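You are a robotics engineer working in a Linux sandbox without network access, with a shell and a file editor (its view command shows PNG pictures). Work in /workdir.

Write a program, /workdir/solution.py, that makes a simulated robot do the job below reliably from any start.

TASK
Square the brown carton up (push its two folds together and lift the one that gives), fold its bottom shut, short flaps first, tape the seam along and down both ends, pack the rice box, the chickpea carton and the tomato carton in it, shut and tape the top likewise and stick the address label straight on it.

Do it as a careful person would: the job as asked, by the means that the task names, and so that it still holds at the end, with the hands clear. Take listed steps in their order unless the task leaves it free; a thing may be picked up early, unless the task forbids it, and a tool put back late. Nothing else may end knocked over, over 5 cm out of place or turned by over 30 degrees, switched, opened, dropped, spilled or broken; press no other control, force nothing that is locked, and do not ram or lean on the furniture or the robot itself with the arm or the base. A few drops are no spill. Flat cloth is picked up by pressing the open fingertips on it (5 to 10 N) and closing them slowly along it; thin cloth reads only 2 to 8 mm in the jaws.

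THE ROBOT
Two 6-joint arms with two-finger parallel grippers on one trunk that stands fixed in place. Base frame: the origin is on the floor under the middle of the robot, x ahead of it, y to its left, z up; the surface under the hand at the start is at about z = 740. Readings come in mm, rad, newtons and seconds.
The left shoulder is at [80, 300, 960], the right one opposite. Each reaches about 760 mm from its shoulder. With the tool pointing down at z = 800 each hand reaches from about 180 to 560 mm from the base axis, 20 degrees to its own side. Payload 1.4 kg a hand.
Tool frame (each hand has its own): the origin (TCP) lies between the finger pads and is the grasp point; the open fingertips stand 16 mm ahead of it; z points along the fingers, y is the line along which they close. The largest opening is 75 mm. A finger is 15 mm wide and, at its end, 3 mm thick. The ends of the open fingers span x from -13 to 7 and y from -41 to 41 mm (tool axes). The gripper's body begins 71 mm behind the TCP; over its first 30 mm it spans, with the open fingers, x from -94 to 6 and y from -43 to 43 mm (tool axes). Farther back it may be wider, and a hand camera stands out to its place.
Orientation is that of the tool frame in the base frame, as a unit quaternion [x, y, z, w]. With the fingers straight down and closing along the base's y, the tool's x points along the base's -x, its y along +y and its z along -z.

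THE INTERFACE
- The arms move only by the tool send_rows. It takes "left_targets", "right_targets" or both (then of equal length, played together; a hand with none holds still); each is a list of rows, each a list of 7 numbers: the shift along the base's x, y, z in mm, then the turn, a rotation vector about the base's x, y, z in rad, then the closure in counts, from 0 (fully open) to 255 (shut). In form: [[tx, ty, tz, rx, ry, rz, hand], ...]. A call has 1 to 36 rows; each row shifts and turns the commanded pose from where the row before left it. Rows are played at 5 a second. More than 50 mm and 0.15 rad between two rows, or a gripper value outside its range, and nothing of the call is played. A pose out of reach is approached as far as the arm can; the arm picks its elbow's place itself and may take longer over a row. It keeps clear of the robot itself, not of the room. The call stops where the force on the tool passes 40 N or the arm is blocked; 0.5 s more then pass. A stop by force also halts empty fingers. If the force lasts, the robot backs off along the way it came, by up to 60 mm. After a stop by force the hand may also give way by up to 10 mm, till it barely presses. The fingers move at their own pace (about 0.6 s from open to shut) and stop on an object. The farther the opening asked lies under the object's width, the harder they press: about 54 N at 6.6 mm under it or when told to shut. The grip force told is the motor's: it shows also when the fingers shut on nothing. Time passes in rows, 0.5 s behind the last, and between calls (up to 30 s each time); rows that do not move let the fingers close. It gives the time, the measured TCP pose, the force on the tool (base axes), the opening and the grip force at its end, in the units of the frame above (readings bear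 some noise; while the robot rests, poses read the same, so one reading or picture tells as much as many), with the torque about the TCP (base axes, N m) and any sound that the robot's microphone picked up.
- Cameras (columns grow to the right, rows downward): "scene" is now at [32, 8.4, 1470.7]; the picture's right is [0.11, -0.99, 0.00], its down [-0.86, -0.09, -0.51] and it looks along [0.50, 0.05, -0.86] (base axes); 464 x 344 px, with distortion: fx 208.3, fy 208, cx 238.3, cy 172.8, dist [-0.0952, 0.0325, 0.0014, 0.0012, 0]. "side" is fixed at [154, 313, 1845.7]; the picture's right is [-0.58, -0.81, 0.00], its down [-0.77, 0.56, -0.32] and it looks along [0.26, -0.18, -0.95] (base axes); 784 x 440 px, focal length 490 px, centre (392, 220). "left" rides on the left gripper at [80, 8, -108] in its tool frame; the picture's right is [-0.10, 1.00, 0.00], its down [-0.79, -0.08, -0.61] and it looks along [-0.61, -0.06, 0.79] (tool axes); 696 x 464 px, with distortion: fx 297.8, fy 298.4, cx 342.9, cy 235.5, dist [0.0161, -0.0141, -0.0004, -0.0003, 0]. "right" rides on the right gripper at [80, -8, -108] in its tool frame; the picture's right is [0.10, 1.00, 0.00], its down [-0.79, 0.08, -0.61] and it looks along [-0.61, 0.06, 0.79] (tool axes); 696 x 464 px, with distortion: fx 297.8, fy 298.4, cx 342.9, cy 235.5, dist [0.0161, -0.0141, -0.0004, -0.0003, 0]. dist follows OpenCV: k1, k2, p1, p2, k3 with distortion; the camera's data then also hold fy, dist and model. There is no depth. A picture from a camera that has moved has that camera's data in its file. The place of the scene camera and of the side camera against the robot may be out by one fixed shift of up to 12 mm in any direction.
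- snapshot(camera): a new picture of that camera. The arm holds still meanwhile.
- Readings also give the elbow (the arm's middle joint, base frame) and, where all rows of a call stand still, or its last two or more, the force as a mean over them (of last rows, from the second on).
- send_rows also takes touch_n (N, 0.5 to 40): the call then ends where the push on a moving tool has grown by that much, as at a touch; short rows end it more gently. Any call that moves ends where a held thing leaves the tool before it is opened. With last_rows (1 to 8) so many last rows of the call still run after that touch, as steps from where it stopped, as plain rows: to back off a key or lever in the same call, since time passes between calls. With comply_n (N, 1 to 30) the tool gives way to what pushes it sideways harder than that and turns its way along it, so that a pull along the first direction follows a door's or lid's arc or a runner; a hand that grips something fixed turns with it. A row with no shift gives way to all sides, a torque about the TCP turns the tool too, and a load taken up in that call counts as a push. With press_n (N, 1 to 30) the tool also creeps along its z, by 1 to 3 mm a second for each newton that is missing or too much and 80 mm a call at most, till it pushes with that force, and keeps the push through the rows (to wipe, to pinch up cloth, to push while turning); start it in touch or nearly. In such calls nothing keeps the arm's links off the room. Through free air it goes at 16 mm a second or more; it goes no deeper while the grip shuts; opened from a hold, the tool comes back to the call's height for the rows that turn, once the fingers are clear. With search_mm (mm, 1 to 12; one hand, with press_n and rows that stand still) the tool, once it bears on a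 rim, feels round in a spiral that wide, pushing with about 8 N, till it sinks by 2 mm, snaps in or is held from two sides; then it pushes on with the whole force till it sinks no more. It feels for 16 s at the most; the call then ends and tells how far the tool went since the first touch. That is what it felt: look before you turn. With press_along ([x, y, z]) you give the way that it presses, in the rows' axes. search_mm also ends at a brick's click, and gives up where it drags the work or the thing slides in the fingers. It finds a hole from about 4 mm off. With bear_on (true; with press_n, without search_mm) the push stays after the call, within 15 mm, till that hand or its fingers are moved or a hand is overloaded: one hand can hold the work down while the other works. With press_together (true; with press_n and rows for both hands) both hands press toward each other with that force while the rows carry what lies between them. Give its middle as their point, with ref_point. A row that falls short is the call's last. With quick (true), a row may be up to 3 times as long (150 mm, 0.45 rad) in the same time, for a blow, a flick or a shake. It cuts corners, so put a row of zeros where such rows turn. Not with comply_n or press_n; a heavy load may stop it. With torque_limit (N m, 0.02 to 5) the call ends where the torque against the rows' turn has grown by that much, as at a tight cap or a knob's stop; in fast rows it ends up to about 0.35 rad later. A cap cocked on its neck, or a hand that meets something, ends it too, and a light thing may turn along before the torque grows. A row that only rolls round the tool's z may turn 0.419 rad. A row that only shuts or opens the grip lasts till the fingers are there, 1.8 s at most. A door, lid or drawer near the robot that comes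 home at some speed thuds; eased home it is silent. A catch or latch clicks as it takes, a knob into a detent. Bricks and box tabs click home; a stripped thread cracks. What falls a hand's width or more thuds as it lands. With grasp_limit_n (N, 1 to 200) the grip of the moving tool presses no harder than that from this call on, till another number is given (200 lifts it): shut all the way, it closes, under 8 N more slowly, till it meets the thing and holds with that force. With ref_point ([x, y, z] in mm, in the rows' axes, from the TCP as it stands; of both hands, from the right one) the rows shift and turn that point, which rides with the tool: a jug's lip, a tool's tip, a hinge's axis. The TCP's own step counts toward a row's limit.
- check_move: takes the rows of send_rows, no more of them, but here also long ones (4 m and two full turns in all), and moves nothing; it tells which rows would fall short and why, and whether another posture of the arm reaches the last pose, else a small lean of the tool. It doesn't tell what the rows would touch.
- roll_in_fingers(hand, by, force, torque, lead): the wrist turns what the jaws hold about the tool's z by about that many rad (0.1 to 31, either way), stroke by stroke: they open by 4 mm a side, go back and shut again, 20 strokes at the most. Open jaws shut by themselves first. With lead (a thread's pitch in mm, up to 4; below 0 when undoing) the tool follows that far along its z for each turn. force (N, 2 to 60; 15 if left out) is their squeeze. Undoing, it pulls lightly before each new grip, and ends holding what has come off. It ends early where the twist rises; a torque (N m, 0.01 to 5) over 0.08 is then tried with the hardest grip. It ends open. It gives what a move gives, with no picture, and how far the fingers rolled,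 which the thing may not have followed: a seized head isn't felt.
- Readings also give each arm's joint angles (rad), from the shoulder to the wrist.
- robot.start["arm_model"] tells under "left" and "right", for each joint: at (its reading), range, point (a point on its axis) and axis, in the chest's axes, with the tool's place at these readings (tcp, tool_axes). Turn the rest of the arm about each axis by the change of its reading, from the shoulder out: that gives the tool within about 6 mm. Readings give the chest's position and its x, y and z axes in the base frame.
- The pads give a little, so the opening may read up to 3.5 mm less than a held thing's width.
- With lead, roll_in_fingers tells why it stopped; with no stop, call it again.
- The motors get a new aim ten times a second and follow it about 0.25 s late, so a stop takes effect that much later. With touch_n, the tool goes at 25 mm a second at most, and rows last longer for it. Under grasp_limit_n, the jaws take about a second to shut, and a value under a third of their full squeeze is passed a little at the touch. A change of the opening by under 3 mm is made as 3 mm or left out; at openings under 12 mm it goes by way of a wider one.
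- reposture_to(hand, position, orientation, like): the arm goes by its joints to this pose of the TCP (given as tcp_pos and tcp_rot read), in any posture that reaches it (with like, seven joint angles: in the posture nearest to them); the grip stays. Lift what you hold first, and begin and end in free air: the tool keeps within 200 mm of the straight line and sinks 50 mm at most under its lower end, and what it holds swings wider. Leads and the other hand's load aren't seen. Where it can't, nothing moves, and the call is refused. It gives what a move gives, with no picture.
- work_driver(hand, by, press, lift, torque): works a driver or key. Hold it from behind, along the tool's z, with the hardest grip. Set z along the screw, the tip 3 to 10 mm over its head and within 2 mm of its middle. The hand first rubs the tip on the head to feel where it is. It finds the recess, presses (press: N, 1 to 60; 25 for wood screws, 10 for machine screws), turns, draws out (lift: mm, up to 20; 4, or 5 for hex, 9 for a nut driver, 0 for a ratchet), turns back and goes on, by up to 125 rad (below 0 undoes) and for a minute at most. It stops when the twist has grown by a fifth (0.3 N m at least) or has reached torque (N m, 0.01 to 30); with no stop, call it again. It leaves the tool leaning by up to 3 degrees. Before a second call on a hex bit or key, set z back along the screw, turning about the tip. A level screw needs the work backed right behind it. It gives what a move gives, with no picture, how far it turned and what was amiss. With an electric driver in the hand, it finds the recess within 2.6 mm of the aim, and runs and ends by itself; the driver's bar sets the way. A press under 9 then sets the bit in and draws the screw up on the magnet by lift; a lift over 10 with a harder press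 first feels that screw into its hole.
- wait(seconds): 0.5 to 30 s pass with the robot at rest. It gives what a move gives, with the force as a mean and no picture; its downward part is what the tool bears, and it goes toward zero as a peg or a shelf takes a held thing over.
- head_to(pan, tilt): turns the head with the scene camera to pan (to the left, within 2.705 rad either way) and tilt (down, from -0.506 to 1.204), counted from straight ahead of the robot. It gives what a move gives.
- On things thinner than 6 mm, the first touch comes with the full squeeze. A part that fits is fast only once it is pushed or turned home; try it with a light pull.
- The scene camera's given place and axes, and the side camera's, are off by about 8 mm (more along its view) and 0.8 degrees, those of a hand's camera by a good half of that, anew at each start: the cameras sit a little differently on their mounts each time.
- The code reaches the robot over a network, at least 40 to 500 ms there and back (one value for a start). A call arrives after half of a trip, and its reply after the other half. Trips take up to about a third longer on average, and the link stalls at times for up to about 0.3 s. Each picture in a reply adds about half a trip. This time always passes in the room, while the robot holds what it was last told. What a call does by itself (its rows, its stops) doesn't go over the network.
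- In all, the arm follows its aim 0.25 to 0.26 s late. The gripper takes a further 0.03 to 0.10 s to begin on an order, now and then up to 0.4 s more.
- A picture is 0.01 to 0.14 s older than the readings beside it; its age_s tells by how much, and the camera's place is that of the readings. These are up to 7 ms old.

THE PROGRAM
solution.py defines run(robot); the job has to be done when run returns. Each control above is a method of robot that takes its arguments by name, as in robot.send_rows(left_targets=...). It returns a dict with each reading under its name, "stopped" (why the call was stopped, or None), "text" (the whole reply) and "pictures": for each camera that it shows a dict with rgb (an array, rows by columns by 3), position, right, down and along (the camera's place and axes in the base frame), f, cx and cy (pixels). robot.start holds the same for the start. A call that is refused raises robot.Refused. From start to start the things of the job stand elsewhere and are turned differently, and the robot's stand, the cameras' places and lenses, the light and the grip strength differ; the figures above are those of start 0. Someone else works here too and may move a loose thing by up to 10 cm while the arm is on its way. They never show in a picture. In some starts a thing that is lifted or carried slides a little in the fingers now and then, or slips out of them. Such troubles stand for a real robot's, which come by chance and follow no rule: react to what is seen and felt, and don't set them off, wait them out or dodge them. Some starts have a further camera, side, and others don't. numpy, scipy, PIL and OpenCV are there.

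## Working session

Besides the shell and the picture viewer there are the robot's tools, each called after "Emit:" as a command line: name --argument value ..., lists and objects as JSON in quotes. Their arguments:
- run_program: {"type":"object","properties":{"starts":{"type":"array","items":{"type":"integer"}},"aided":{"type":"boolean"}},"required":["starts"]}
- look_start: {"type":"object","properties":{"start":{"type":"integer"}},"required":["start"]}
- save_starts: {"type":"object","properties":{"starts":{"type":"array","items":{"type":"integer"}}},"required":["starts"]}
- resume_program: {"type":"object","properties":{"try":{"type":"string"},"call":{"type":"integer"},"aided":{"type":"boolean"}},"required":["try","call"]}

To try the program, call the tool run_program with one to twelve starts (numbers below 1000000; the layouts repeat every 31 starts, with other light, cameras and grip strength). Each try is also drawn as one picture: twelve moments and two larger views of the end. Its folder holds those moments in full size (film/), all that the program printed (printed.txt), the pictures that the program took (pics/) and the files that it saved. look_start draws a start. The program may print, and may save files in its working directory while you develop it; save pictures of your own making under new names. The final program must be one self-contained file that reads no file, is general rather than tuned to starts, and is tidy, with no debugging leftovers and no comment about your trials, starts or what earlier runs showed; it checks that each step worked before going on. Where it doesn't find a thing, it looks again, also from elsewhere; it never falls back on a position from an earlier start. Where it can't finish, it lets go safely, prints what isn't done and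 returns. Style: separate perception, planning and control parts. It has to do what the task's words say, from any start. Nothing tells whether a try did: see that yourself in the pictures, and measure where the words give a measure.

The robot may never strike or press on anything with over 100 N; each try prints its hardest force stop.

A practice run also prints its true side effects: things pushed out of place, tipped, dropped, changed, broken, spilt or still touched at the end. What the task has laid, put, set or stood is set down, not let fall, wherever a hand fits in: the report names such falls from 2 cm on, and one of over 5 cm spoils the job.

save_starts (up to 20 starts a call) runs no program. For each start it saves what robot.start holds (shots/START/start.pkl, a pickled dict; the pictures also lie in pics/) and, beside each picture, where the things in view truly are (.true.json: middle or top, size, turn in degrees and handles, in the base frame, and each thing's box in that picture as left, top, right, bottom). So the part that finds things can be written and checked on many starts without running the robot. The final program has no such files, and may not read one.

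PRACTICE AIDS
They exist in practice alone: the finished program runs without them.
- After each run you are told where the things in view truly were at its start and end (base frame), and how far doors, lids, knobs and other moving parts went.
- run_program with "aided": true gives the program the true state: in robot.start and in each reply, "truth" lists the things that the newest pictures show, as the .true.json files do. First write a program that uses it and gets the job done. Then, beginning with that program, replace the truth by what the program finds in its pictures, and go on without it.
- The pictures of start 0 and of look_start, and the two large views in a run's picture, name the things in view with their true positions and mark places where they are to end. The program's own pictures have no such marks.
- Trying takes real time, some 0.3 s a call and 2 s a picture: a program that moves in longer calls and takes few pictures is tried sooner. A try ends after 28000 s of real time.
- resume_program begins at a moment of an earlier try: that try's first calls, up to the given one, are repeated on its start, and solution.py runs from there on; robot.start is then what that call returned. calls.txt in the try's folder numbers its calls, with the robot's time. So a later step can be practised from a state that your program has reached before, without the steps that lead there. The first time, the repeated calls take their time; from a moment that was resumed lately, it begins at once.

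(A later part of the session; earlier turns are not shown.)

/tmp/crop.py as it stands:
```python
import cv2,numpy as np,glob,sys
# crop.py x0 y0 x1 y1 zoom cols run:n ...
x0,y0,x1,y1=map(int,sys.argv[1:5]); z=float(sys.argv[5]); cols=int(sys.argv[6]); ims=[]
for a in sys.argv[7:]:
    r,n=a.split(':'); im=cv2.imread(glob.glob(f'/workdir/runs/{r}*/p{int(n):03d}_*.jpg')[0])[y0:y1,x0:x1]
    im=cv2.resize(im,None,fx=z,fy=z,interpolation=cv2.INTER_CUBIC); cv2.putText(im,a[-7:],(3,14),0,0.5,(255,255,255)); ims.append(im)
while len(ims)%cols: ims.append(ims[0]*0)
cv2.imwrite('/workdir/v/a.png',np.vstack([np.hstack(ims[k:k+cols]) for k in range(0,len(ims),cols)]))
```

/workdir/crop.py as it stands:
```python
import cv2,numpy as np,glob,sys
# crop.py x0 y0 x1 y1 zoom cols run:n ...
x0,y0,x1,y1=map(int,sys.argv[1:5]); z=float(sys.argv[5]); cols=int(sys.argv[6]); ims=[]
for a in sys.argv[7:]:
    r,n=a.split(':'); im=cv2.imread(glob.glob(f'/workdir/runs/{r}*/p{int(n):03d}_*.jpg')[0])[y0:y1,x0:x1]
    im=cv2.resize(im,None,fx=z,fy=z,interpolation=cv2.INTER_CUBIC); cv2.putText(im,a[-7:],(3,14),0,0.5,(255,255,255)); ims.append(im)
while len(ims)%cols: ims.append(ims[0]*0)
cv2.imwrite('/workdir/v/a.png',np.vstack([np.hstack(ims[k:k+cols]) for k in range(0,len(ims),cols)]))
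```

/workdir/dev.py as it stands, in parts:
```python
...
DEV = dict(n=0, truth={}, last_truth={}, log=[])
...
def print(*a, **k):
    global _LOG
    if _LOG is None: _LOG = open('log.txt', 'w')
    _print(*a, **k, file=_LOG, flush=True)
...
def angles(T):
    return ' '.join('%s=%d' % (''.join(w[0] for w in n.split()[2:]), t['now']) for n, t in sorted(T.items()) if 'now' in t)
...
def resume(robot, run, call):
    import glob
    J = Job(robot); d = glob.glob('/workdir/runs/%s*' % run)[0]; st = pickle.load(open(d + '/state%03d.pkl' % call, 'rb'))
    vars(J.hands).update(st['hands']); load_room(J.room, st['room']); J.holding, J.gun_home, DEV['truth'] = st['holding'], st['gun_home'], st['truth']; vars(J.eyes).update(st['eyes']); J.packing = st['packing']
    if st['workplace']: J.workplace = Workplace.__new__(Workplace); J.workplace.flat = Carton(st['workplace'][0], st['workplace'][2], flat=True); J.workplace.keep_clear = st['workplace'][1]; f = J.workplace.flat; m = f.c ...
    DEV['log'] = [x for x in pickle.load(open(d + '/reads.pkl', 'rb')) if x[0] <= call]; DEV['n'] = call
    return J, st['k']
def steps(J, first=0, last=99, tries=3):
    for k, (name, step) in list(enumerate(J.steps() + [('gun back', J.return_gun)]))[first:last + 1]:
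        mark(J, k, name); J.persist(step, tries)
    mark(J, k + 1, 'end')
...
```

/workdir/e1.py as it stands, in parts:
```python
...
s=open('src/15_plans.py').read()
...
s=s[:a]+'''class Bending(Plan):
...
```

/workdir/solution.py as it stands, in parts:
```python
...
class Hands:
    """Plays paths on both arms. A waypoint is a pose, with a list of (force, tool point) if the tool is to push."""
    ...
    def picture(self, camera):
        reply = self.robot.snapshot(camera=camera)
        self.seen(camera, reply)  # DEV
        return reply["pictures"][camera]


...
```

```bash
cd /workdir; python3 crop.py 110 60 350 260 2.4 3 079_start224:96 079_start224:101 079_start224:104 079_start224:107 079_start224:110 079_start224:113; for r in runs/07[79]*; do echo $r $(grep -m1 "mount scene" $r/log.txt | cut -c15-) $(awk '/MARK .* step 4/{f=1} f' $r/log.txt | grep -m2 "moved=\|peek" | sed 's/(.*)//; s/bbf.*lbf/lbf/; s/ltf=0//; s/rtf=0//; s/tip 90//' | tr '\n' ' '); done | cut -c9-250
```

```text
_start208 [ 4.6 -7.5 -13.7 -0.4 0.2 0. ] 0.88 moved=False [433.9 2.6] 90.7 skew 0 ERR [5. 1.] 0.2 miss 1 lbf=0 lw=89 rbf=0 rw=89 peek [ 3.4 -4. ] -0.8 tilt 90 lbf=172 lw=87 rbf=141
_start209 [ 2.4 -8.3 14.6 0. 0.3 0.6] 0.97 moved=False [427. 4.4] 89.1 skew -2 ERR [3.5 5.4] -0.3 miss 1 lbf=0 lw=90 rbf=0 rw=90 peek [ 0.1 -2. ] -1.3 tilt 90 lbf=172 lw=86 rw=86
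_start210 [ 3. -2.6 13.8 -0.3 0.3 -0.1] 0.97 moved=False [437.2 -5.6] 90.9 skew 1 ERR [ 4.6 -0.1] -0.1 miss 2 lbf=0 lw=87 rbf=0 rw=87 peek [-1.3 -3.3] -0.1 tilt 90 lbf=172 lw=87 rbf=146 rw=87
_start211 [-1.5 -4. -5. 0.3 -0.1 0.3] 1.03 moved=False [391.8 22.4] 96.6 skew 3 ERR [ 4.3 -0.2] 1.2 miss 4 lbf=0 lw=86 rbf=0 rw=86 peek [ 6.8 -2.7] -1.4 tilt 90 lbf=172 lw=86 rbf=155 rw=86
_start212 [-4.9 -2.3 10.6 -0.4 -0.3 1. ] 0.93 moved=False [396.1 2.7] 94.8 skew 4 ERR [4.8 1.5] 2.3 miss 4 lbf=0 lw=86 rbf=0 rw=86 peek [ 3. -2.5] -1.0 tilt 90 lbf=172 lw=87 rbf=150
_start213 [ 0.1 -2.5 -19.7 -0.6 0.2 -0.5] 0.89 moved=False [435. -0.2] 88.7 skew 1 ERR [ 5.9 -3.3] -0.6 miss 2 lbf=0 ltf=1 lw=87 rbf=0 rw=87 peek [ 9.7 -3.2] -1.0 tilt 90 lbf=172 ltf=1 lw=87 rbf=158 rw=87
_start214 [ -1.2 -12.4 3.5 0. 0.4 1.1] 0.91
_start215 [-0.3 -8.3 18.5 0.9 -0.2 -0.6] 0.95 moved=False [442.4 -3. ] 88.8 skew 1 ERR [ 5.3 -0.2] 0.5 miss 2 lbf=0 lw=88 rbf=0 rw=88 peek [ 8.5 -3.4] -1.1 tilt 90 lbf=172 lw=87 rbf=150 rw=87
_start216 [ 7.2 4. 9.2 -0.9 0.7 -0.1] 0.88 moved=False [435.3 -0.5] 88.4 skew -1 ERR [ 3.2 -1.8] -0.4 miss 2 lbf=1 ltf=6 lw=91 rbf=0 rw=91 peek [ 4.3 -1.8] -0.5 tilt 90 lbf=172 ltf=6 lw=89 rbf=145 rw=89
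_start217 [ 1.3 -5. -5. -0.5 0.4 1. ] 0.88 moved=False [382.6 -0.3] 94.3 skew 4 ERR [4.1 2.3] 2.1 miss 4 lbf=0 lw=86 rbf=0 rw=86 peek [ 1.3 -2.8] -1.2 tilt 90 lbf=172 lw=87 rbf=147 rw=87
_start218 [-2.7 -2.2 -5.4 -0.8 -0.2 0. ] 0.92
_start219 [ 0.4 -9.8 -8.1 0.5 0.1 0. ] 1.02 moved=False [441.8 -3.3] 89.5 skew 1 ERR [ 2.8 -2.7] 0.1 miss 1 lbf=0 lw=89 rbf=0 rw=89 peek [ 9.5 -0.9] -1.0 tilt 90 lbf=172 lw=87 rbf=158 rw=87
_start220 [-4.2 -2.6 2.4 -0.5 0. 0.4] 0.95 moved=False [438.2 -3. ] 86.6 skew -2 ERR [ 2.7 -0.1] -2.1 miss 1 lbf=0 lw=90 rbf=0 rw=90 peek [ 8.8 -1.3] 1.1 tilt 90 lbf=172 lw=89 rbf=149 rw=89
_start221 [ 2.2 -5.4 -0.9 -0.5 0.4 -0.3] 0.94 moved=False [424.9 -3.3] 90.2 skew 1 ERR [ 2.7 -1.6] 0.0 miss 1 lbf=0 lw=89 rbf=0 rw=89 peek [ 6.8 -1.4] -0.7 tilt 90 lbf=172 lw=87 rbf=152 rw=87
_start222 [-1.3 -1.9 -3.8 -0.7 -0.6 0.4] 0.93 moved=False [437.6 13.4] 86.6 skew -10 ERR [ 0. 11.9] -0.8 miss 2 lbf=0 ltf=1 lw=92 rbf=0 rw=92 peek [11. 11.1] -8.3 tilt 90 lbf=172 ltf=1 lw=86 rbf=145 rw=86
_start223 [ 0.9 -4.5 -8.4 -0.7 0.1 0. ] 0.89 moved=False [443.4 3.3] 89.8 skew 0 ERR [2.3 2.4] 0.3 miss 1 lbf=0 lw=89 rbf=0 rw=89 peek [ 9. -1.4] -2.3 tilt 90 lbf=172 lw=84 rbf=156 rw=84
_start224 [-10.7 -7.9 7.4 -0.1 -0.2 0.6] 0.97 moved=False [432.4 -8.8] 91.6 skew 3 ERR [ 4.4 -4. ] 1.3 miss 2 lbf=0 lw=87 rbf=0 rw=87 peek [-5.1 1.2] 64.6 tilt 90 lbf=0 lw=16 rbf=0 rw=16
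_start225 [-6.5 -3.5 6.5 -0.5 -0.3 1.1] 0.94 moved=False [434.1 -1.5] 95.9 skew 8 ERR [ 0.2 -1. ] 3.5 miss 4 lbf=0 lw=85 rbf=0 rw=85 peek [1.9 0.8] -3.1 tilt 90 lbf=172 lw=87 rbf=152 rw=87
_start226 [ 3. -2.9 0.4 -0.6 0.1 0.3] 0.92 moved=False [426.1 3.6] 107.1 skew 24 ERR [ 3.3 -3. ] 8.6 miss 30 lbf=0 lw=67 rbf=0 rw=67 moved=False [452. 0.4] 120.7 skew 24 ERR [ 2.5 -1.1] 9.1 miss 34 lbf=0 lw=66 rbf=0 rw=66
_start230 [ 0.7 -12.3 -3.1 0. 0. -0. ] 0.96
_start235 [-0.5 -6.8 10.7 0.7 0.1 0.4] 1.01 moved=False [381.7 25.6] 92.2 skew -1 ERR [ 5.3 -0.1] -0.6 miss 1 lbf=0 ltf=1 lw=91 rbf=0 rw=91 peek [ 6.9 -4.2] 0.4 tilt 90 lbf=172 ltf=1 lw=89 rbf=147
_start238 [ 0.4 -7.3 11.7 -0.2 0.2 -0.2] 0.96 moved=False [460.4 -3.1] 68.0 skew -6 ERR [4.9 0.9] -3.1 miss 7 bw=85 fbf=0 ftf=0 lbf=1 lw=94 rbf=0 rw=94 moved=False [470.5 -21. ] 89.4 skew 23 ERR [ 3.6 -8.9] 8.8 miss 28 btf=0 bw=113 fbf=0 ftf=
```

View /workdir/v/a.png

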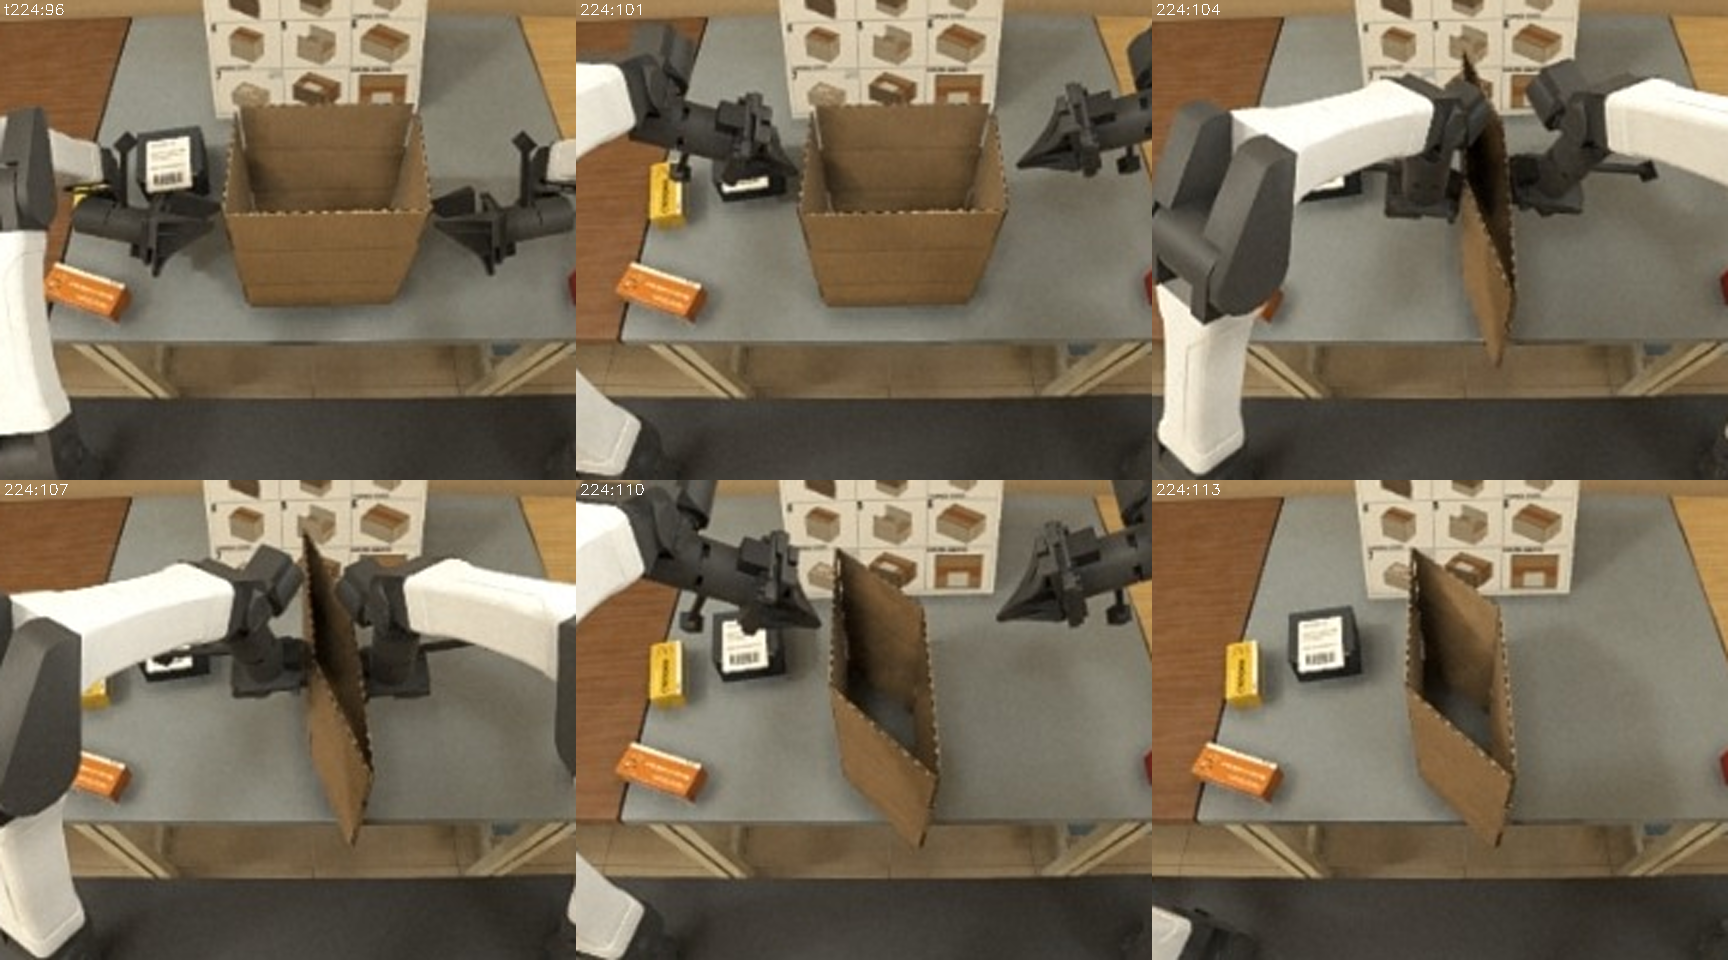

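```bash
cd /workdir; for s in 226 238; do echo == $s; awk '/MARK .* step 3/{f=1} /MARK .* step 5/{f=0} f' runs/079_start$s/log.txt | grep -v "faces\|picture" | sed 's/e\[[^]]*\] r\[[^]]*\] //g; s/bbf=. btf=.//; s/fbf=. ftf=.//; s/ltf=0//; s/rtf=0//' | cut -c1-170 | head -75; done
```

```text
== 226
=== MARK 72 step 3 stand it bottom up t 147
    plan Standing 0.48
 73 t153.7 | l [478 202 830] F[-1 1 3] o59.3 
 74 t157.2 | r [471 -184 830] F[-1 1 1] o59.5 
   moved=False tip 0 [477.3  25.2] 89.2 skew 12  (4568 0.76 0.93) (4566 0.76 0.93) ERR [ 2.3 26.7] -1.3 miss 26  bw=105 ftf=0 lbf=0  lw=74 rbf=0  rw=74
 76 t159.4 | l [477 172 830] F[1 5 6] o59.3 | r [472 -122 830] F[-1 -2 2] o59.8 
 77 t161.4 | l [476 169 835] F[-2 10 7] o59.3 | r [472 -117 833] F[-1 -8 3] o59.8 
 78 t162.8 | l [478 166 854] F[2 10 -2] o59.3 | r [472 -119 859] F[-1 -11  0] o59.8 
 79 t164.4 | l [466 161 890] F[0 11 -2] o59.3 | r [464 -124 898] F[0 -10 -2] o59.8 
 80 t165.9 | l [454 152 915] F[-1 5 -1] o59.8 | r [456 -128 919] F[0 -6 -1] o59.8 
 81 t167.3 | l [445 137 921] F[-1 0 1] o59.5 | r [444 -124 919] F[1 -3 -2] o59.8 
   SLIP [254.2 253.2 253.3 248.8 229.4]
 82 t169.3 | l [445 212 921] F[0 0 0] o59.5 | r [444 -199 919] F[-1 1 0] o59.5 
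   C=0 tip 0 [414.7  24.8] 88.4 skew 7  (5048 0.81 0.57) (4737 0.71 0.39) (4705 0.70 0.43) ERR [-14.6  10.8] -3.9 miss 31  bw=110  lbf=0  lw=69 rbf=0  rw=69
 84 t173.9 | l [135 565 990] F[-1 1 1] o59.5 
 85 t178.4 | r [135 -565 990] F[0 -2 1] o59.5 
   C=0 tip 0 [414.7  24.5] 88.4 skew 7  (4989 0.80 0.59) (4631 0.70 0.39) (4672 0.82 0.56)  
!!! Dropped('the carton has left the hands')
   C=0 tip 0 [414.2  24.1] 88.3 skew 7  (4977 0.80 0.56)  
    plan Standing 0.44
 88 t184.5 | l [417 201 830] F[0 1 2] o59.3 
 89 t190.3 | r [406 -173 830] F[0 -2 0] o59.5 
   moved=False tip 0 [414.8  24.5] 88.2 skew 7  (5046 0.81 0.62) (5046 0.81 0.62) ERR [-14.5  10.6] -4.1 miss 31  bw=110  lbf=0  lw=69 rbf=0  rw=69
 91 t192.4 | l [416 171 830] F[0 5 4] o59.3 | r [407 -123 830] F[0 -4 0] o59.8 
 92 t194.4 | l [415 170 836] F[0 10 3] o59.3 | r [408 -119 834] F[1 -7 2] o59.8 
 93 t195.8 | l [420 168 856] F[2 10 -1] o59.5 | r [411 -119 861] F[-1 -10 -2] o59.8 
 94 t197.2 | l [425 162 893] F[0 11 -2] o59.5 | r [418 -124 897] F[0 -10  0] o59.8 
 95 t198.7 | l [427 155 916] F[0 8 -1] o59.5 | r [423 -129 918] F[0 -9 -1] o59.8 
 96 t200.2 | l [428 149 916] F[-3 8 0] o59.8 | r [431 -133 920] F[0 -7 1] o59.8 
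 97 t201.8 | l [430 140 899] F[-3 8 1] o59.8 | r [440 -136 908] F[4 -9 1] o59.8 
 98 t203.2 | l [430 137 874] F[-2 10 2] o59.8 | r [446 -136 890] F[0 -6 4] o59.8 
 99 t204.2 | l [430 137 869] F[-5 11 2] o59.8 | r [446 -136 888] F[2 -10  4] o59.5 
   spans [257 256 255 253 250 244 243 243]
100 t206.4 | l [436 177 878] F[-1 -2 1] o59.5 | r [436 -177 878] F[-1 1 1] o59.5 
   C=0 tip 90 [428.1   1.8] 105.5 skew 24  (4941 0.77 0.88) (4961 0.78 0.91) (4706 0.74 0.50) ERR [5.2 3.4] 7.0 miss 30  bw=113 fbf=0 lbf=0  lw=67 rbf=0  rw=67
=== MARK 101 step 4 fold the short bottom flaps t 206
    plan Carrying 1.0
102 t212.7 | l [329 155 885] F[0 -1 -1] o0.0 
103 t218.9 | r [432 -177 885] F[1 0 -1] o0.0 
   moved=False tip 90 [426.1   3.6] 107.1 skew 24  (4955 0.77 0.94) (4944 0.77 0.92) ERR [ 3.3 -3. ] 8.6 miss 30 bbf=0 bw=113  lbf=0  lw=67 rbf=0  rw=67
105 t220.6 | l [338 126 885] F[0 1 -1] o0.0 | r [423 -149 885] F[1 -1 0] o0.0 
106 t222.7 | l [341 113 884] F[-1 1 0] o0.0 | r [419 -136 883] F[1 -1 0] o0.0 
107 t224.2 | l [361 113 890] F[-1 0 1] o0.0 | r [404 -127 890] F[1 0 1] o0.0 
   SLIP [236.4 219.4]
108 t226.2 | l [348 187 890] F[2 -1 1] o0.0 | r [418 -201 890] F[-1 1 0] o0.0 
   C=0 tip 90 [452.1   0.3] 120.6 skew 24  (4317 0.76 0.97) (4307 0.75 0.99) ERR [ 2.6 -1.1] 9.0 miss 34 bbf=0 bw=113  lbf=0  lw=66 rbf=0  rw=66
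110 t230.7 | l [135 565 990] F[0 1 1] o0.0 
111 t234.9 | r [135 -565 990] F[1 -1 0] o0.0 
   C=0 tip 90 [452.6   0.6] 120.9 skew 24  (4278 0.75 0.94) (4280 0.75 0.93)  
!!! Dropped('the carton has left the hands')
   C=0 tip 90 [452.5   0.7] 121.0 skew 24  (4284 0.75 0.93)  
    plan Carrying 0.99
114 t241.0 | l [322 125 886] F[-1 0 0] o0.0 
115 t245.4 | r [499 -174 884] F[-2 0 1] o0.0 
   moved=False tip 90 [452.    0.4] 120.7 skew 24  (4298 0.76 0.98) (4294 0.75 1.02) ERR [ 2.5 -1.1] 9.1 miss 34 bbf=0 bw=113  lbf=0  lw=66 rbf=0  rw=66
117 t247.2 | l [338 99 886] F[-2 1 0] o0.0 | r [483 -149 884] F[-1 0 0] o0.0 
118 t249.2 | l [343 86 885] F[-1 2 -1] o0.0 | r [476 -137 884] F[1 -1 0] o0.0 
119 t250.8 | l [356 92 891] F[-1 0 1] o0.0 | r [452 -130 890] F[2 -1 0] o0.0 
   SLIP [235.3 216.7]
120 t252.8 | l [326 160 891] F[0 0 0] o0.0 | r [482 -198 890] F[-2 1 0] o0.0 
   C=0 tip 90 [476.    2.9] 133.3 skew 26  (3705 0.74 0.97) (3709 0.75 0.97) ERR [ 2.  -1.1] 7.6 miss 36 bbf=0 bw=115  lbf=0  lw=64 rbf=0  rw=64
122 t257.7 | l [135 565 990] F[0 1 -1] o0.0 
123 t261.9 | r [135 -565 990] F[0 -1 1] o0.0 
   C=0 tip 90 [476.3   2.9] 134.1 skew 26  (3694 0.75 0.97) (3686 0.74 0.97)  
!!! Dropped('the carton has left the hands')
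   C=0 tip 90 [476.4   2.9] 134.1 skew 26  (3673 0.74 0.97)  
    plan Carrying 0.88
126 t268.4 | l [321 94 886] F[0 0 1] o0.0 
127 t273.0 | r [555 -158 883] F[-2 0 0] o0.0 
   moved=False tip 90 [476.1   2.8] 133.7 skew 26  (3732 0.75 1.00) (3730 0.75 0.99) ERR [ 2.1 -1.2] 8.0 miss 36 bbf=0 bw=115  lbf=0  lw=64 rbf=0  rw=64
129 t274.8 | l [342 73 886] F[0 0 0] o0.0 | r [534 -137 883] F[2 -1 0] o0.0 
130 t276.8 | l [352 62 884] F[0 0 0] o0.0 | r [524 -125 880] F[2 -2 0] o0.0 
131 t278.2 | l [361 68 890] F[0 0 0] o0.0 | r [497 -122 887] F[1 -1 0] o0.0 
   SLIP [233.4 211.8]
132 t280.2 | l [315 127 890] F[1 0 -1] o0.0 | r [543 -181 887] F[-1 0 1] o0.0 
== 238
=== MARK 82 step 3 stand it bottom up t 150
    plan Standing 0.43
 83 t155.5 | l [475 197 830] F[-2 0 2] o59.6 
 84 t159.6 | r [463 -191 830] F[-2 0 0] o59.8 
   moved=False tip 0 [471.5  18.4] 87.7 skew 12  (5176 0.75 0.96) (5178 0.75 0.95) ERR [ 3.  18.6] -3.3 miss 22 bbf=0 bw=105 ftf=0 lbf=0  lw=74 rbf=0  rw=74
 86 t161.7 | l [474 167 830] F[-10 13  6] o59.6 | r [465 -127 830] F[0 0 1] o59.8 
 87 t163.7 | l [474 164 832] F[-7 12 5] o59.6 | r [466 -121 832] F[-1 -5 1] o59.8 
 88 t165.2 | l [477 159 856] F[2 10 -2] o59.3 | r [463 -123 861] F[-1 -10 -2] o59.8 
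 89 t166.5 | l [468 155 893] F[3 11 -3] o59.3 | r [455 -127 901] F[-2 -10 -1] o59.8 
 90 t167.9 | l [456 148 918] F[0 4 -1] o59.6 | r [451 -130 924] F[-1 -4 -1] o59.8 
 91 t169.4 | l [453 142 927] F[2 9 2] o59.3 | r [445 -131 923] F[-3 -9 -2] o60.0 
 92 t170.8 | l [447 133 914] F[0 5 2] o59.6 | r [440 -132 906] F[-3 -6 1] o59.8 
 93 t172.3 | l [445 129 892] F[-1 6 4] o59.3 | r [441 -130 888] F[-4 -6 4] o60.0 
 94 t173.3 | l [447 128 891] F[0 7 5] o59.3 | r [442 -128 885] F[-2 -9 5] o60.0 
   spans [253 251 251 246 241 234 227 225]
 95 t175.6 | l [436 177 878] F[-1 -1 1] o59.6 | r [436 -177 878] F[1 0 0] o59.8 
   C=0 tip 90 [459.9  -3. ] 68.6 skew -6  (5551 0.78 0.83) (5553 0.78 0.81) (5261 0.83 0.49) (5256 0.82 0.51) ERR [ 4.  -0.4] -2.8 miss 6 btf=0 bw=85  lbf=1  lw=94 rbf=0 
=== MARK 96 step 4 fold the short bottom flaps t 176
    plan Carrying 1.0
 97 t182.8 | l [478 177 885] F[-2 -1 1] o0.0 
 98 t190.4 | r [350 -146 885] F[1 0 -2] o0.0 
   moved=False tip 90 [460.4  -3.1] 68.0 skew -6  (5537 0.79 0.81) (5537 0.79 0.81) ERR [4.9 0.9] -3.1 miss 7 bw=85  lbf=1  lw=94 rbf=0  rw=94
100 t192.1 | l [467 149 885] F[2 1 0] o0.0 | r [361 -118 885] F[-1 0 1] o0.0 
101 t194.0 | l [462 140 881] F[0 1 0] o0.0 | r [366 -107 882] F[-1 -1 0] o0.0 
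102 t195.5 | l [440 134 886] F[0 1 0] o0.0 | r [374 -111 889] F[-1 0 0] o0.0 
   SLIP [240.8 229.6]
103 t197.5 | l [460 206 886] F[-1 1 0] o0.0 | r [354 -183 889] F[0 -1 0] o0.0 
   C=0 tip 90 [471.4 -21.5] 88.8 skew 22  (5560 0.79 0.91) ERR [  2.4 -16.4] 6.1 miss 36 bw=113  lbf=1  lw=66 rbf=0  rw=66
105 t201.8 | l [135 565 990] F[0 1 0] o0.0 
106 t206.2 | r [135 -565 990] F[0 0 0] o0.0 
   C=0 tip 90 [471.7 -21.8] 89.2 skew 22  (5567 0.80 0.90) (5564 0.79 0.88)  
!!! Dropped('the carton has left the hands')
   C=0 tip 90 [471.6 -21.5] 88.8 skew 22  (5555 0.79 0.86)  
    plan Standing 0.5
109 t211.2 | l [475 156 878] F[-1 -1 0] o59.8 
110 t215.5 | r [468 -199 878] F[-1 0 1] o59.8 
   moved=False tip 90 [470.5 -21. ] 89.4 skew 23  (5535 0.81 0.90) (5522 0.80 0.91) ERR [ 3.6 -8.9] 8.8 miss 28 btf=0 bw=113  lbf=1  lw=66 rbf=0  rw=66
112 t217.2 | l [475 126 878] F[1 2 0] o59.8 | r [468 -169 878] F[0 -1 -1] o59.8 
113 t219.1 | l [476 121 877] F[1 12 0] o59.8 | r [470 -162 876] F[0 -12 -2] o59.6 
114 t220.5 | l [468 126 896] F[2 11 -1] o59.8 | r [462 -157 897] F[0 -13 -1] o59.6 
115 t221.8 | l [439 143 886] F[0 11 -1] o59.8 | r [437 -141 888] F[-1 -11 -1] o59.6 
116 t223.4 | l [439 143 876] F[0 12 1] o59.8 | r [437 -141 875] F[0 -12  0] o59.6 
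   spans [252 252 252 252]
117 t225.2 | l [435 177 878] F[-1 -1 1] o59.8 | r [435 -177 878] F[0 0 0] o59.8 
   C=0 tip 90 [433.6  -0.4] 88.2 skew -1  (6115 0.79 0.92) ERR [ 5.1 -1.1] -0.1 miss 1 btf=0 bw=88  lbf=1  lw=91 rbf=0  rw=91
    plan Creasing 1.0
119 t233.5 | l [439 173 977] F[0 1 0] o0.0 
120 t234.5 | l [437 155 987] F[-2 -1 0] o0.0 
121 t242.5 | r [427 -156 987] F[0 0 0] o0.0 
   moved=False tip 90 [434.5  -0.4] 88.0 skew -1  (6075 0.78 0.86) (6075 0.78 0.86) ERR [ 6.1 -1.7] -0.3 miss 1  bw=88 fbf=0 lbf=1  lw=91 rbf=0  rw=91
123 t247.6 | l [434 95 885] F[-2 -3 4] o0.0 | r [428 -96 885] F[-1 1 2] o0.0 
124 t249.2 | l [435 123 878] F[-1 -6 0] o0.0 
   peek [11.6  1.6] -5.6 tilt 90 bbf=-1 bw=93 fbf=-1 ftf=0 lbf=172  lw=86 rbf=139  rw=86
126 t250.4 | l [434 95 885] F[-1 -2 1] o0.0 
127 t252.0 | r [427 -124 878] F[-1 3 2] o0.0 
   peek [6.4 3.3] -6.7 tilt 90 bbf=-1 bw=95 fbf=-1 ftf=0 lbf=153  lw=84 rbf=172  rw=84
129 t253.2 | r [428 -96 885] F[0 2 0] o0.0 
130 t255.8 | l [436 120 1040] F[-2 0 0] o0.0 | r [428 -120 1040] F[-1 1 -1] o0.0 
   C=0 tip 90 [438.9   9.5] 77.7   (6040 0.85 0.94) ERR [ 3.8 -1.9] -1.8 miss 3 bbf=-1 bw=92 fbf=-1 ftf=0 lbf=104  lw=87 rbf=104  rw=87
```

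```bash
cd /workdir; for r in runs/07[679]*; do echo ${r: -3} $(awk '/MARK .* step 3/{f=1} /MARK .* step 4/{f=0} f' $r/log.txt | grep -A40 "moved=" | grep -v picture | sed 's/e\[[^]]*\] r\[[^]]*\] //g; s/ o[0-9.]* / /g; s/(.*//; s/^ *[0-9]* t[ 0-9.]*|//' | awk 'NR<=2 || /spans|SLIP/ || /C=/' | head -4 | tr '\n' ' '); done | sed 's/moved=False tip 0//' | cut -c1-210
```

```text
200  [383.4 15. ] 88.5 skew 9 l [384 161 830] F[0 3 1] | r [377 -133 830] F[0 -2 2] SLIP [251.8 250.2 250.1 250. 244.8 241. ] C=1 tip 0 [474.9 -22.2] 72.7 skew 1
201  [475.1 21.7] 88.9 skew 10 l [474 170 830] F[0 3 0] | r [471 -124 830] F[1 -2 1] spans [253 252 252 252 248 247 246 246] C=0 tip 90 [417.6 -3.3] 101.8 skew 12
202  [410.6 7.2] 83.2 skew 10 l [425 153 850] F[2 0 0] | r [390 -140 850] F[0 0 0] spans [249 249 249 248 248 248 248 248] C=0 tip 90 [431.6 -1. ] 90.7 skew 0
203  [464.7 -0.2] 81.7 skew 13 l [482 140 853] F[0 1 0] | r [438 -144 853] F[-2 0 0] spans [241 240 238 238] C=0 tip 0 [472.5 39. ] 87.5 skew 17
204  [380.5 7.2] 90.8 skew 8 l [375 157 870] F[0 0 0] | r [381 -138 870] F[1 -1 -1] spans [247 246 246 247 247 247 247 246] C=0 tip 90 [381.4 26.7] 93.0 skew -3
205  [425.9 11.3] 87.9 skew 14 l [429 159 850] F[1 0 0] | r [418 -136 850] F[0 0 1] spans [250 250 250 249 249 250 249 249] C=0 tip 90 [418.1 -2.2] 88.0 skew 2
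206 moved=True tip 0 [353.7 26.9] 59.6 skew -5 l [230 520 990] F[1 2 1] C=0 tip 0 [354.8 46.6] 70.7 skew 10 SLIP [218.3 190.7]
207  [470.8 26.8] 88.0 skew 15 l [474 174 850] F[2 0 -2] | r [463 -120 850] F[0 -1 0] spans [252 250 250 250 251 250 250 250] C=0 tip 90 [430.2 3. ] 82.4 skew -6
208  [479.6 10.5] 87.4 skew 11 l [484 159 830] F[0 1 1] | r [472 -135 830] F[0 -1 2] spans [248 246 246 247 246 247 246 247] C=0 tip 90 [432.8 3. ] 90.3 skew 0
209  [467. 12.] 89.0 skew 11 l [467 162 830] F[0 1 0] | r [463 -133 830] F[0 0 1] spans [246 245 246 247 246 247 246 246] C=0 tip 90 [426.5 4.8] 89.2 skew -2
210  [467.3 22.6] 90.6 skew 11 l [464 170 829] F[0 1 -1] | r [466 -125 829] F[0 0 -2] spans [237 237 237 237 237 236 236 237] C=0 tip 90 [436.3 -6.1] 91.2 skew 1
211  [380.7 36.7] 93.2 skew 9 l [370 185 830] F[0 0 0] | r [386 -109 830] F[-1 -1 2] spans [242 241 242 242 241 241 241 241] C=0 tip 90 [391.3 22.5] 96.4 skew 2
212  [404.5 18.8] 91.0 skew 13 l [400 166 830] F[0 1 0] | r [404 -128 830] F[1 -1 1] spans [247 246 246 246 247 246 247 247] C=0 tip 90 [395. 4.] 93.7 skew 3
213  [420.9 14.1] 88.2 skew 11 l [420 164 850] F[1 0 -2] | r [416 -130 850] F[-2 0 2] spans [244 243 243 243 243 243 243 243] C=0 tip 90 [434.3 -0.2] 89.0 skew 1
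214  [475.3 27.7] 89.1 skew 12 l [475 174 830] F[-1 0 0] | r [471 -121 830] F[0 0 0] SLIP [247.9 247. 246.6 236. 211.8] C=0 tip 0 [432.8 47.7] 88.6 skew 21
215  [477.4 18. ] 88.1 skew 10 l [479 166 830] F[1 0 1] | r [471 -128 830] F[0 -1 1] spans [252 251 251 250 251 251 251 251] C=0 tip 90 [441.7 -3. ] 89.0 skew 1
216  [454.4 -22.6] 79.1 skew 9 l [482 122 870] F[0 0 0] | r [423 -166 870] F[0 -1 0] spans [249 249 248 248 248 248 248 248] C=0 tip 90 [434.8 -0.4] 88.7 skew -1
217  [380.5 33.3] 90.9 skew 13 l [376 181 830] F[1 0 0] | r [380 -114 830] F[1 -1 -1] spans [246 246 245 245 245 245 245 246] C=0 tip 90 [382.3 -0.8] 93.7 skew 3
218
219  [475.1 21.2] 88.4 skew 11 l [476 168 830] F[1 1 0] | r [469 -127 830] F[-1 -1 2] spans [250 249 249 250 250 249 250 249] C=0 tip 90 [441.3 -3.5] 89.6 skew 1
220  [478.2 24.7] 89.3 skew 12 l [478 172 829] F[0 0 1] | r [474 -123 829] F[0 -1 0] spans [241 240 240 240 241 241 241 241] C=0 tip 90 [437. -3.8] 87.4 skew -2
221  [422.5 26.7] 90.2 skew 13 l [420 174 830] F[0 1 0] | r [420 -120 830] F[0 -1 2] spans [252 251 251 251 251 251 251 251] C=0 tip 90 [424.5 -2.2] 90.1 skew 0
222  [468.9 26.6] 85.7 skew 14 l [477 173 830] F[1 2 0] | r [456 -121 830] F[0 -1 1] spans [243 243 242 243 243 244 243 243] C=0 tip 90 [437.7 10.5] 87.3 skew -6
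223  [475.9 29.5] 89.0 skew 12 l [476 179 830] F[-1 1 1] | r [471 -115 830] F[-1 -1 1] spans [243 242 242 242 243 243 243 243] C=0 tip 90 [442.9 3. ] 90.1 skew 0
224  [427.7 16.2] 90.8 skew 14 l [424 164 830] F[-1 1 1] | r [427 -130 830] F[0 -2 2] spans [240 239 239 240 240 239 239 239] C=0 tip 90 [431.3 -9.5] 91.4 skew 2
225  [477.5 23.5] 89.0 skew 13 l [478 171 830] F[2 0 0] | r [472 -123 830] F[0 -2 0] spans [247 246 246 246 246 246 246 246] C=0 tip 90 [434.1 -1.5] 96.3 skew 6
226  [477.3 25.2] 89.2 skew 12 l [477 172 830] F[1 5 6] | r [472 -122 830] F[-1 -2 2] SLIP [254.2 253.2 253.3 248.8 229.4] C=0 tip 0 [414.7 24.8] 88.4 skew 7
230
235  [381.4 18. ] 89.4 skew 9 l [381 167 870] F[1 0 0] | r [378 -127 870] F[0 0 0] spans [247 246 246 246 246 246 247 247] C=0 tip 90 [381.5 25.4] 92.3 skew -1
238  [471.5 18.4] 87.7 skew 12 l [474 167 830] F[-10 13 6] | r [465 -127 830] F[0 0 1] spans [253 251 251 246 241 234 227 225] C=0 tip 90 [459.9 -3. ] 68.6 skew -6
```

```bash
cd /workdir; python3 crop.py 90 60 380 260 2.4 2 079_start226:75 079_start238:85 079_start224:85 079_start226:90
```

```text
(no output)
```

View /workdir/v/a.png

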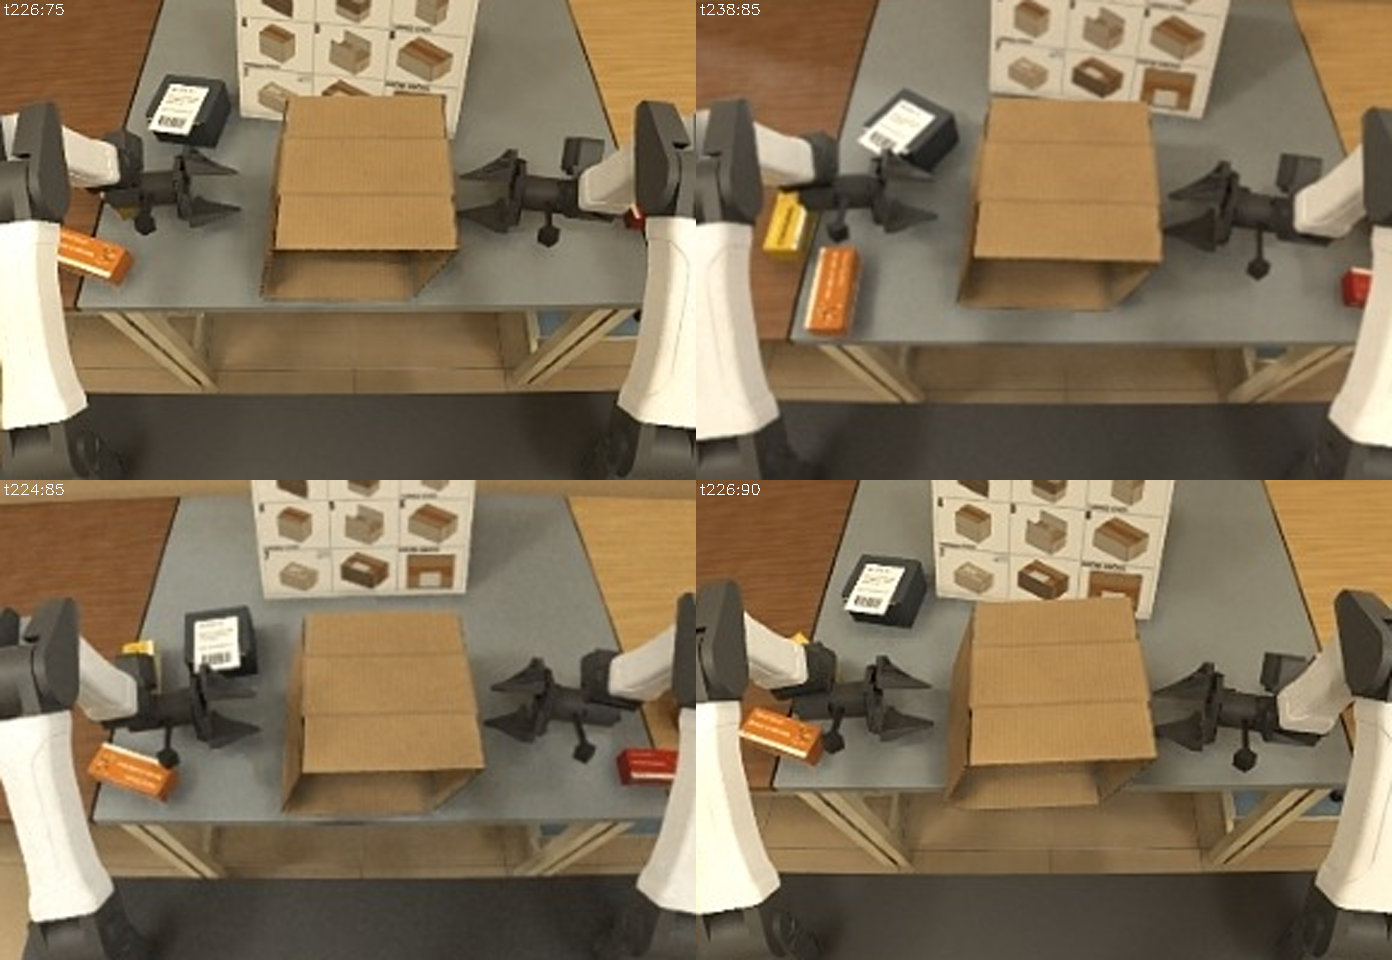

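```bash
cd /workdir; sed -n 120,160p dev.py; cat e.py e_r.py mk.sh rl.sh; sed -n 70,75p runs/079_start226/calls.txt | cut -c1-150; sed -n 80,84p runs/079_start238/calls.txt | cut -c1-150
```

```text
    def carton_moved(s): return False
    def find_roller(s, *a): return None
    def taped_share(s): return 1.0
    def find_label(s):
        was, s.labelled = s.labelled, True
        return 1 if was else None
    def peek(s): pass
def true_roller(H, c, T):
    g = compose(H.pose('right'), inverse(TAPING_GRASP)); t = T.get('red tape gun')
    if not t or 'handles' not in t: return None
    d = unit(np.array(t['handles'][0]) - t['centre']); d0 = unit(g[1] @ vec(-93.2, -17.6, 0)); Rt = Rot.from_rotvec(np.cross(d0, d)).as_matrix() @ g[1]
    return (true_carton(T, c)[0] or c).offsets(np.array(t['centre']) + Rt @ ROLLER)
def roller(strip, plan):
    if not DRY: print('     roller', plan.roller(strip.hands.pose('right')), 'off', plan.offset)
if DRY: Eyes = DryEyes
def room_state(room):
    return dict(vars(room), carton=room.carton and {k: getattr(room.carton, k) for k in ('centre', 'psi', 'tip', 'flat', 'shut', 'short', 'long', 'skew')})
def load_room(room, st):
    vars(room).update(st); c = st['carton'] and dict(st['carton'])
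    if c: c['tip'] = int(c['tip'])
    room.carton = c and Carton(c.pop('centre'), **c)
    return room
def mark(J, k, label=''):
    st = dict(k=k, hands={k: v for k, v in vars(J.hands).items() if k not in ('robot', 'room', 'read')}, room=room_state(J.room), holding=J.holding, gun_home=J.gun_home, packing=J.packing,
              workplace=J.workplace and (J.workplace.flat.centre, J.workplace.keep_clear, J.workplace.flat.psi), truth=DEV['truth'], eyes={k: v for k, v in vars(J.eyes).items() if k not in ('H', 'hands', 'room')})
    pickle.dump(st, open('state%03d.pkl' % DEV['n'], 'wb')); print('=== MARK', DEV['n'], 'step', k, label, 't', round(J.hands.read['clock']))
def resume(robot, run, call):
    import glob
    J = Job(robot); d = glob.glob('/workdir/runs/%s*' % run)[0]; st = pickle.load(open(d + '/state%03d.pkl' % call, 'rb'))
    vars(J.hands).update(st['hands']); load_room(J.room, st['room']); J.holding, J.gun_home, DEV['truth'] = st['holding'], st['gun_home'], st['truth']; vars(J.eyes).update(st['eyes']); J.packing = st['packing']
    if st['workplace']: J.workplace = Workplace.__new__(Workplace); J.workplace.flat = Carton(st['workplace'][0], st['workplace'][2], flat=True); J.workplace.keep_clear = st['workplace'][1]; f = J.workplace.flat; m = f.centre + f.left * Squaring.OUTSIDE; J.workplace.side = Carton(m, f.psi, skew=18); J.workplace.standing = f.but(flat=False, tip=90, xy=(min(m[0], max(435, J.room.edge + 92)), m[1]))
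    DEV['log'] = [x for x in pickle.load(open(d + '/reads.pkl', 'rb')) if x[0] <= call]; DEV['n'] = call
    return J, st['k']
def steps(J, first=0, last=99, tries=3):
    for k, (name, step) in list(enumerate(J.steps() + [('gun back', J.return_gun)]))[first:last + 1]:
        mark(J, k, name); J.persist(step, tries)
    mark(J, k + 1, 'end')
def run(robot):
    import traceback
    try: exp(robot)
    except BaseException: print('!!! ' + traceback.format_exc()[-700:])
def exp(robot):
    steps(Job(robot), tries=1 if DRY else 3)
def exp(robot):
    J, k = resume(robot, '069_start148', 82)
    DEV['tilts'] = 1
    steps(J, k)
#!/bin/bash
cd /workdir; cat src/*.py dev.py e.py > solution.py; python3 -m py_compile solution.py
#!/bin/bash
# compact log for taping
d=$(ls -d /workdir/runs/${1:-}* | tail -1); grep -v -e "picture" -e "^        \[" $d/log.txt | sed -E 's/ \| r \[[^]]*\] e\[[^]]*\] r\[[^]]*\]//; s/ o2[0-9.]+//; s/ off \[[^]]*\]//; s/\] (-?[0-9.]+|None) \[.*/] \1/' | tr '\n' '~' | sed 's/~     ROLLER//g' | tr '~' '\n' | sed -E 's/ +/ /g' | cut -c1-${2:-200}
70 145.8 s send_rows
71 147.2 s send_rows
72 147.3 s snapshot
73 153.7 s send_rows
74 157.2 s send_rows
75 157.3 s snapshot
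80 148.6 s send_rows
81 149.9 s send_rows
82 150.0 s snapshot
83 155.5 s send_rows
84 159.6 s send_rows
```

```bash
cd /workdir; cat > e_x.py <<'E'
def _tilt2(s, part):
    s.picture('scene'); T = DEV['last_truth']
    print('   ', {n[13:]: np.round(t.get('centre', t.get('pivot', 0))).astype(int).tolist() for n, t in T.items() if n.startswith('brown') and 'flap' not in n}, angles(T), s.read['left_joint angles'])
Hands.tilt = _tilt2
def exp(robot):
    J, k = resume(robot, '079_start238', 82)
    steps(J, k, k, 1)
E
cat src/*.py dev.py e_x.py > solution.py
```

```text
(no output)
```

Emit:
resume_program --try "079_start238" --call 82 --aided true

```text
start 238: the program ran to its end; ended at 175 s after 22 calls; force stops 0; side effects: none; picture: runs/080_start238/film.png
truly, at the start (base frame, mm): brown carton middle [475.0, 42.0, 742.0], turned -95.0 degrees; rice box middle [429.0, 337.0, 760.0], turned 175.0 degrees; brown carton inside top [431.0, 46.0, 828.0], turned -95.0 degrees; chickpea carton middle [481.0, 252.0, 761.0], turned 6.0 degrees; tomato carton middle [356.0, -520.0, 759.0], turned 80.0 degrees; address label middle [635.0, 267.0, 815.0], turned -123.0 degrees; brown carton back bottom flap middle [367.0, -119.0, 752.0], turned to 0.0 degrees (shut 90.0, open 0.0); brown carton back wall middle [461.0, -127.0, 752.0], turned to 178.0 degrees (shut 90.0, open 0.0); brown carton front bottom flap middle [382.0, 50.0, 742.0], turned to 0.0 degrees (shut 90.0, open 0.0); brown carton left bottom flap middle [389.0, 85.0, 749.0], turned to 0.0 degrees (shut 90.0, open 0.0); brown carton left wall middle [479.0, 77.0, 749.0], turned to 2.0 degrees (shut 90.0, open 0.0); brown carton back top flap middle [554.0, -135.0,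 752.0], turned to 0.0 degrees (shut 90.0, open 0.0); brown carton front top flap middle [569.0, 34.0, 742.0], turned to 0.0 degrees (shut 90.0, open 0.0); brown carton left top flap middle [568.0, 70.0, 749.0], turned to 0.0 degrees (shut 90.0, open 0.0); red tape gun middle [471.0, -345.0, 769.0], turned -13.0 degrees
truly, at the end (base frame, mm): brown carton middle [339.0, 3.0, 876.0], turned -96.0 degrees; rice box middle [353.0, 338.0, 760.0], turned -179.0 degrees; brown carton inside top [425.0, -6.0, 921.0], turned -96.0 degrees; chickpea carton middle [479.0, 435.0, 761.0], turned 0.0 degrees; tomato carton middle [356.0, -520.0, 759.0], turned 80.0 degrees; address label middle [637.0, 254.0, 815.0], turned -115.0 degrees; brown carton left wall middle [438.0, 121.0, 876.0], turned to 94.4 degrees (shut 90.0, open 0.0); brown carton right wall middle [413.0, -121.0, 876.0], turned to 94.4 degrees (shut 90.0, open 0.0); brown carton right top flap middle [412.0, -121.0, 787.0], turned to -0.0 degrees (shut 90.0, open 0.0); brown carton left top flap middle [438.0, 121.0, 787.0], turned to 0.3 degrees (shut 90.0, open 0.0); brown carton left bottom flap middle [438.0, 121.0, 966.0], turned to 0.0 degrees (shut 90.0, open 0.0); brown carton right bottom flap middle [412.0, -121.0, 966.0], turned to -0.0 degrees (shut 90.0, open 0.0); brown carton back wall middle [512.0, -2.0, 876.0], turned to 85.6 degrees (shut 90.0, open 0.0); brown carton front top flap middle [339.0, 3.0, 783.0], turned to 1.1 degrees (shut 90.0, open 0.0); brown carton back top flap middle [512.0, -2.0, 783.0], turned to 0.1 degrees (shut 90.0, open 0.0); brown carton back bottom flap middle [512.0, -2.0, 970.0], turned to 0.0 degrees (shut 90.0, open 0.0)
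truly, parts that move: brown carton back bottom flap turns from 90 (shut) to 0 (open) degrees: 0 at the start, 0 to 0 on the way, 0 at the end; brown carton back wall turns from 90 (shut) to 0 (open) degrees: 178 at the start, 45 to 178 on the way, 85.6 at the end; brown carton front bottom flap turns from 90 (shut) to 0 (open) degrees: 0 at the start, 0 to 0 on the way, 0 at the end; brown carton left bottom flap turns from 90 (shut) to 0 (open) degrees: 0 at the start, 0 to 0 on the way, 0 at the end; brown carton left wall turns from 90 (shut) to 0 (open) degrees: 2 at the start, 2 to 135 on the way, 94.4 at the end; brown carton back top flap turns from 90 (shut) to 0 (open) degrees: 0 at the start, 0 to 1.8 on the way, 0.1 at the end; brown carton front top flap turns from 90 (shut) to 0 (open) degrees: 0 at the start, 0 to 1.1 on the way, 1.1 at the end; brown carton left top flap turns from 90 (shut) to 0 (open) degrees: 0 at the start, 0 to 0.3 on the way, 0.3 at the end
```

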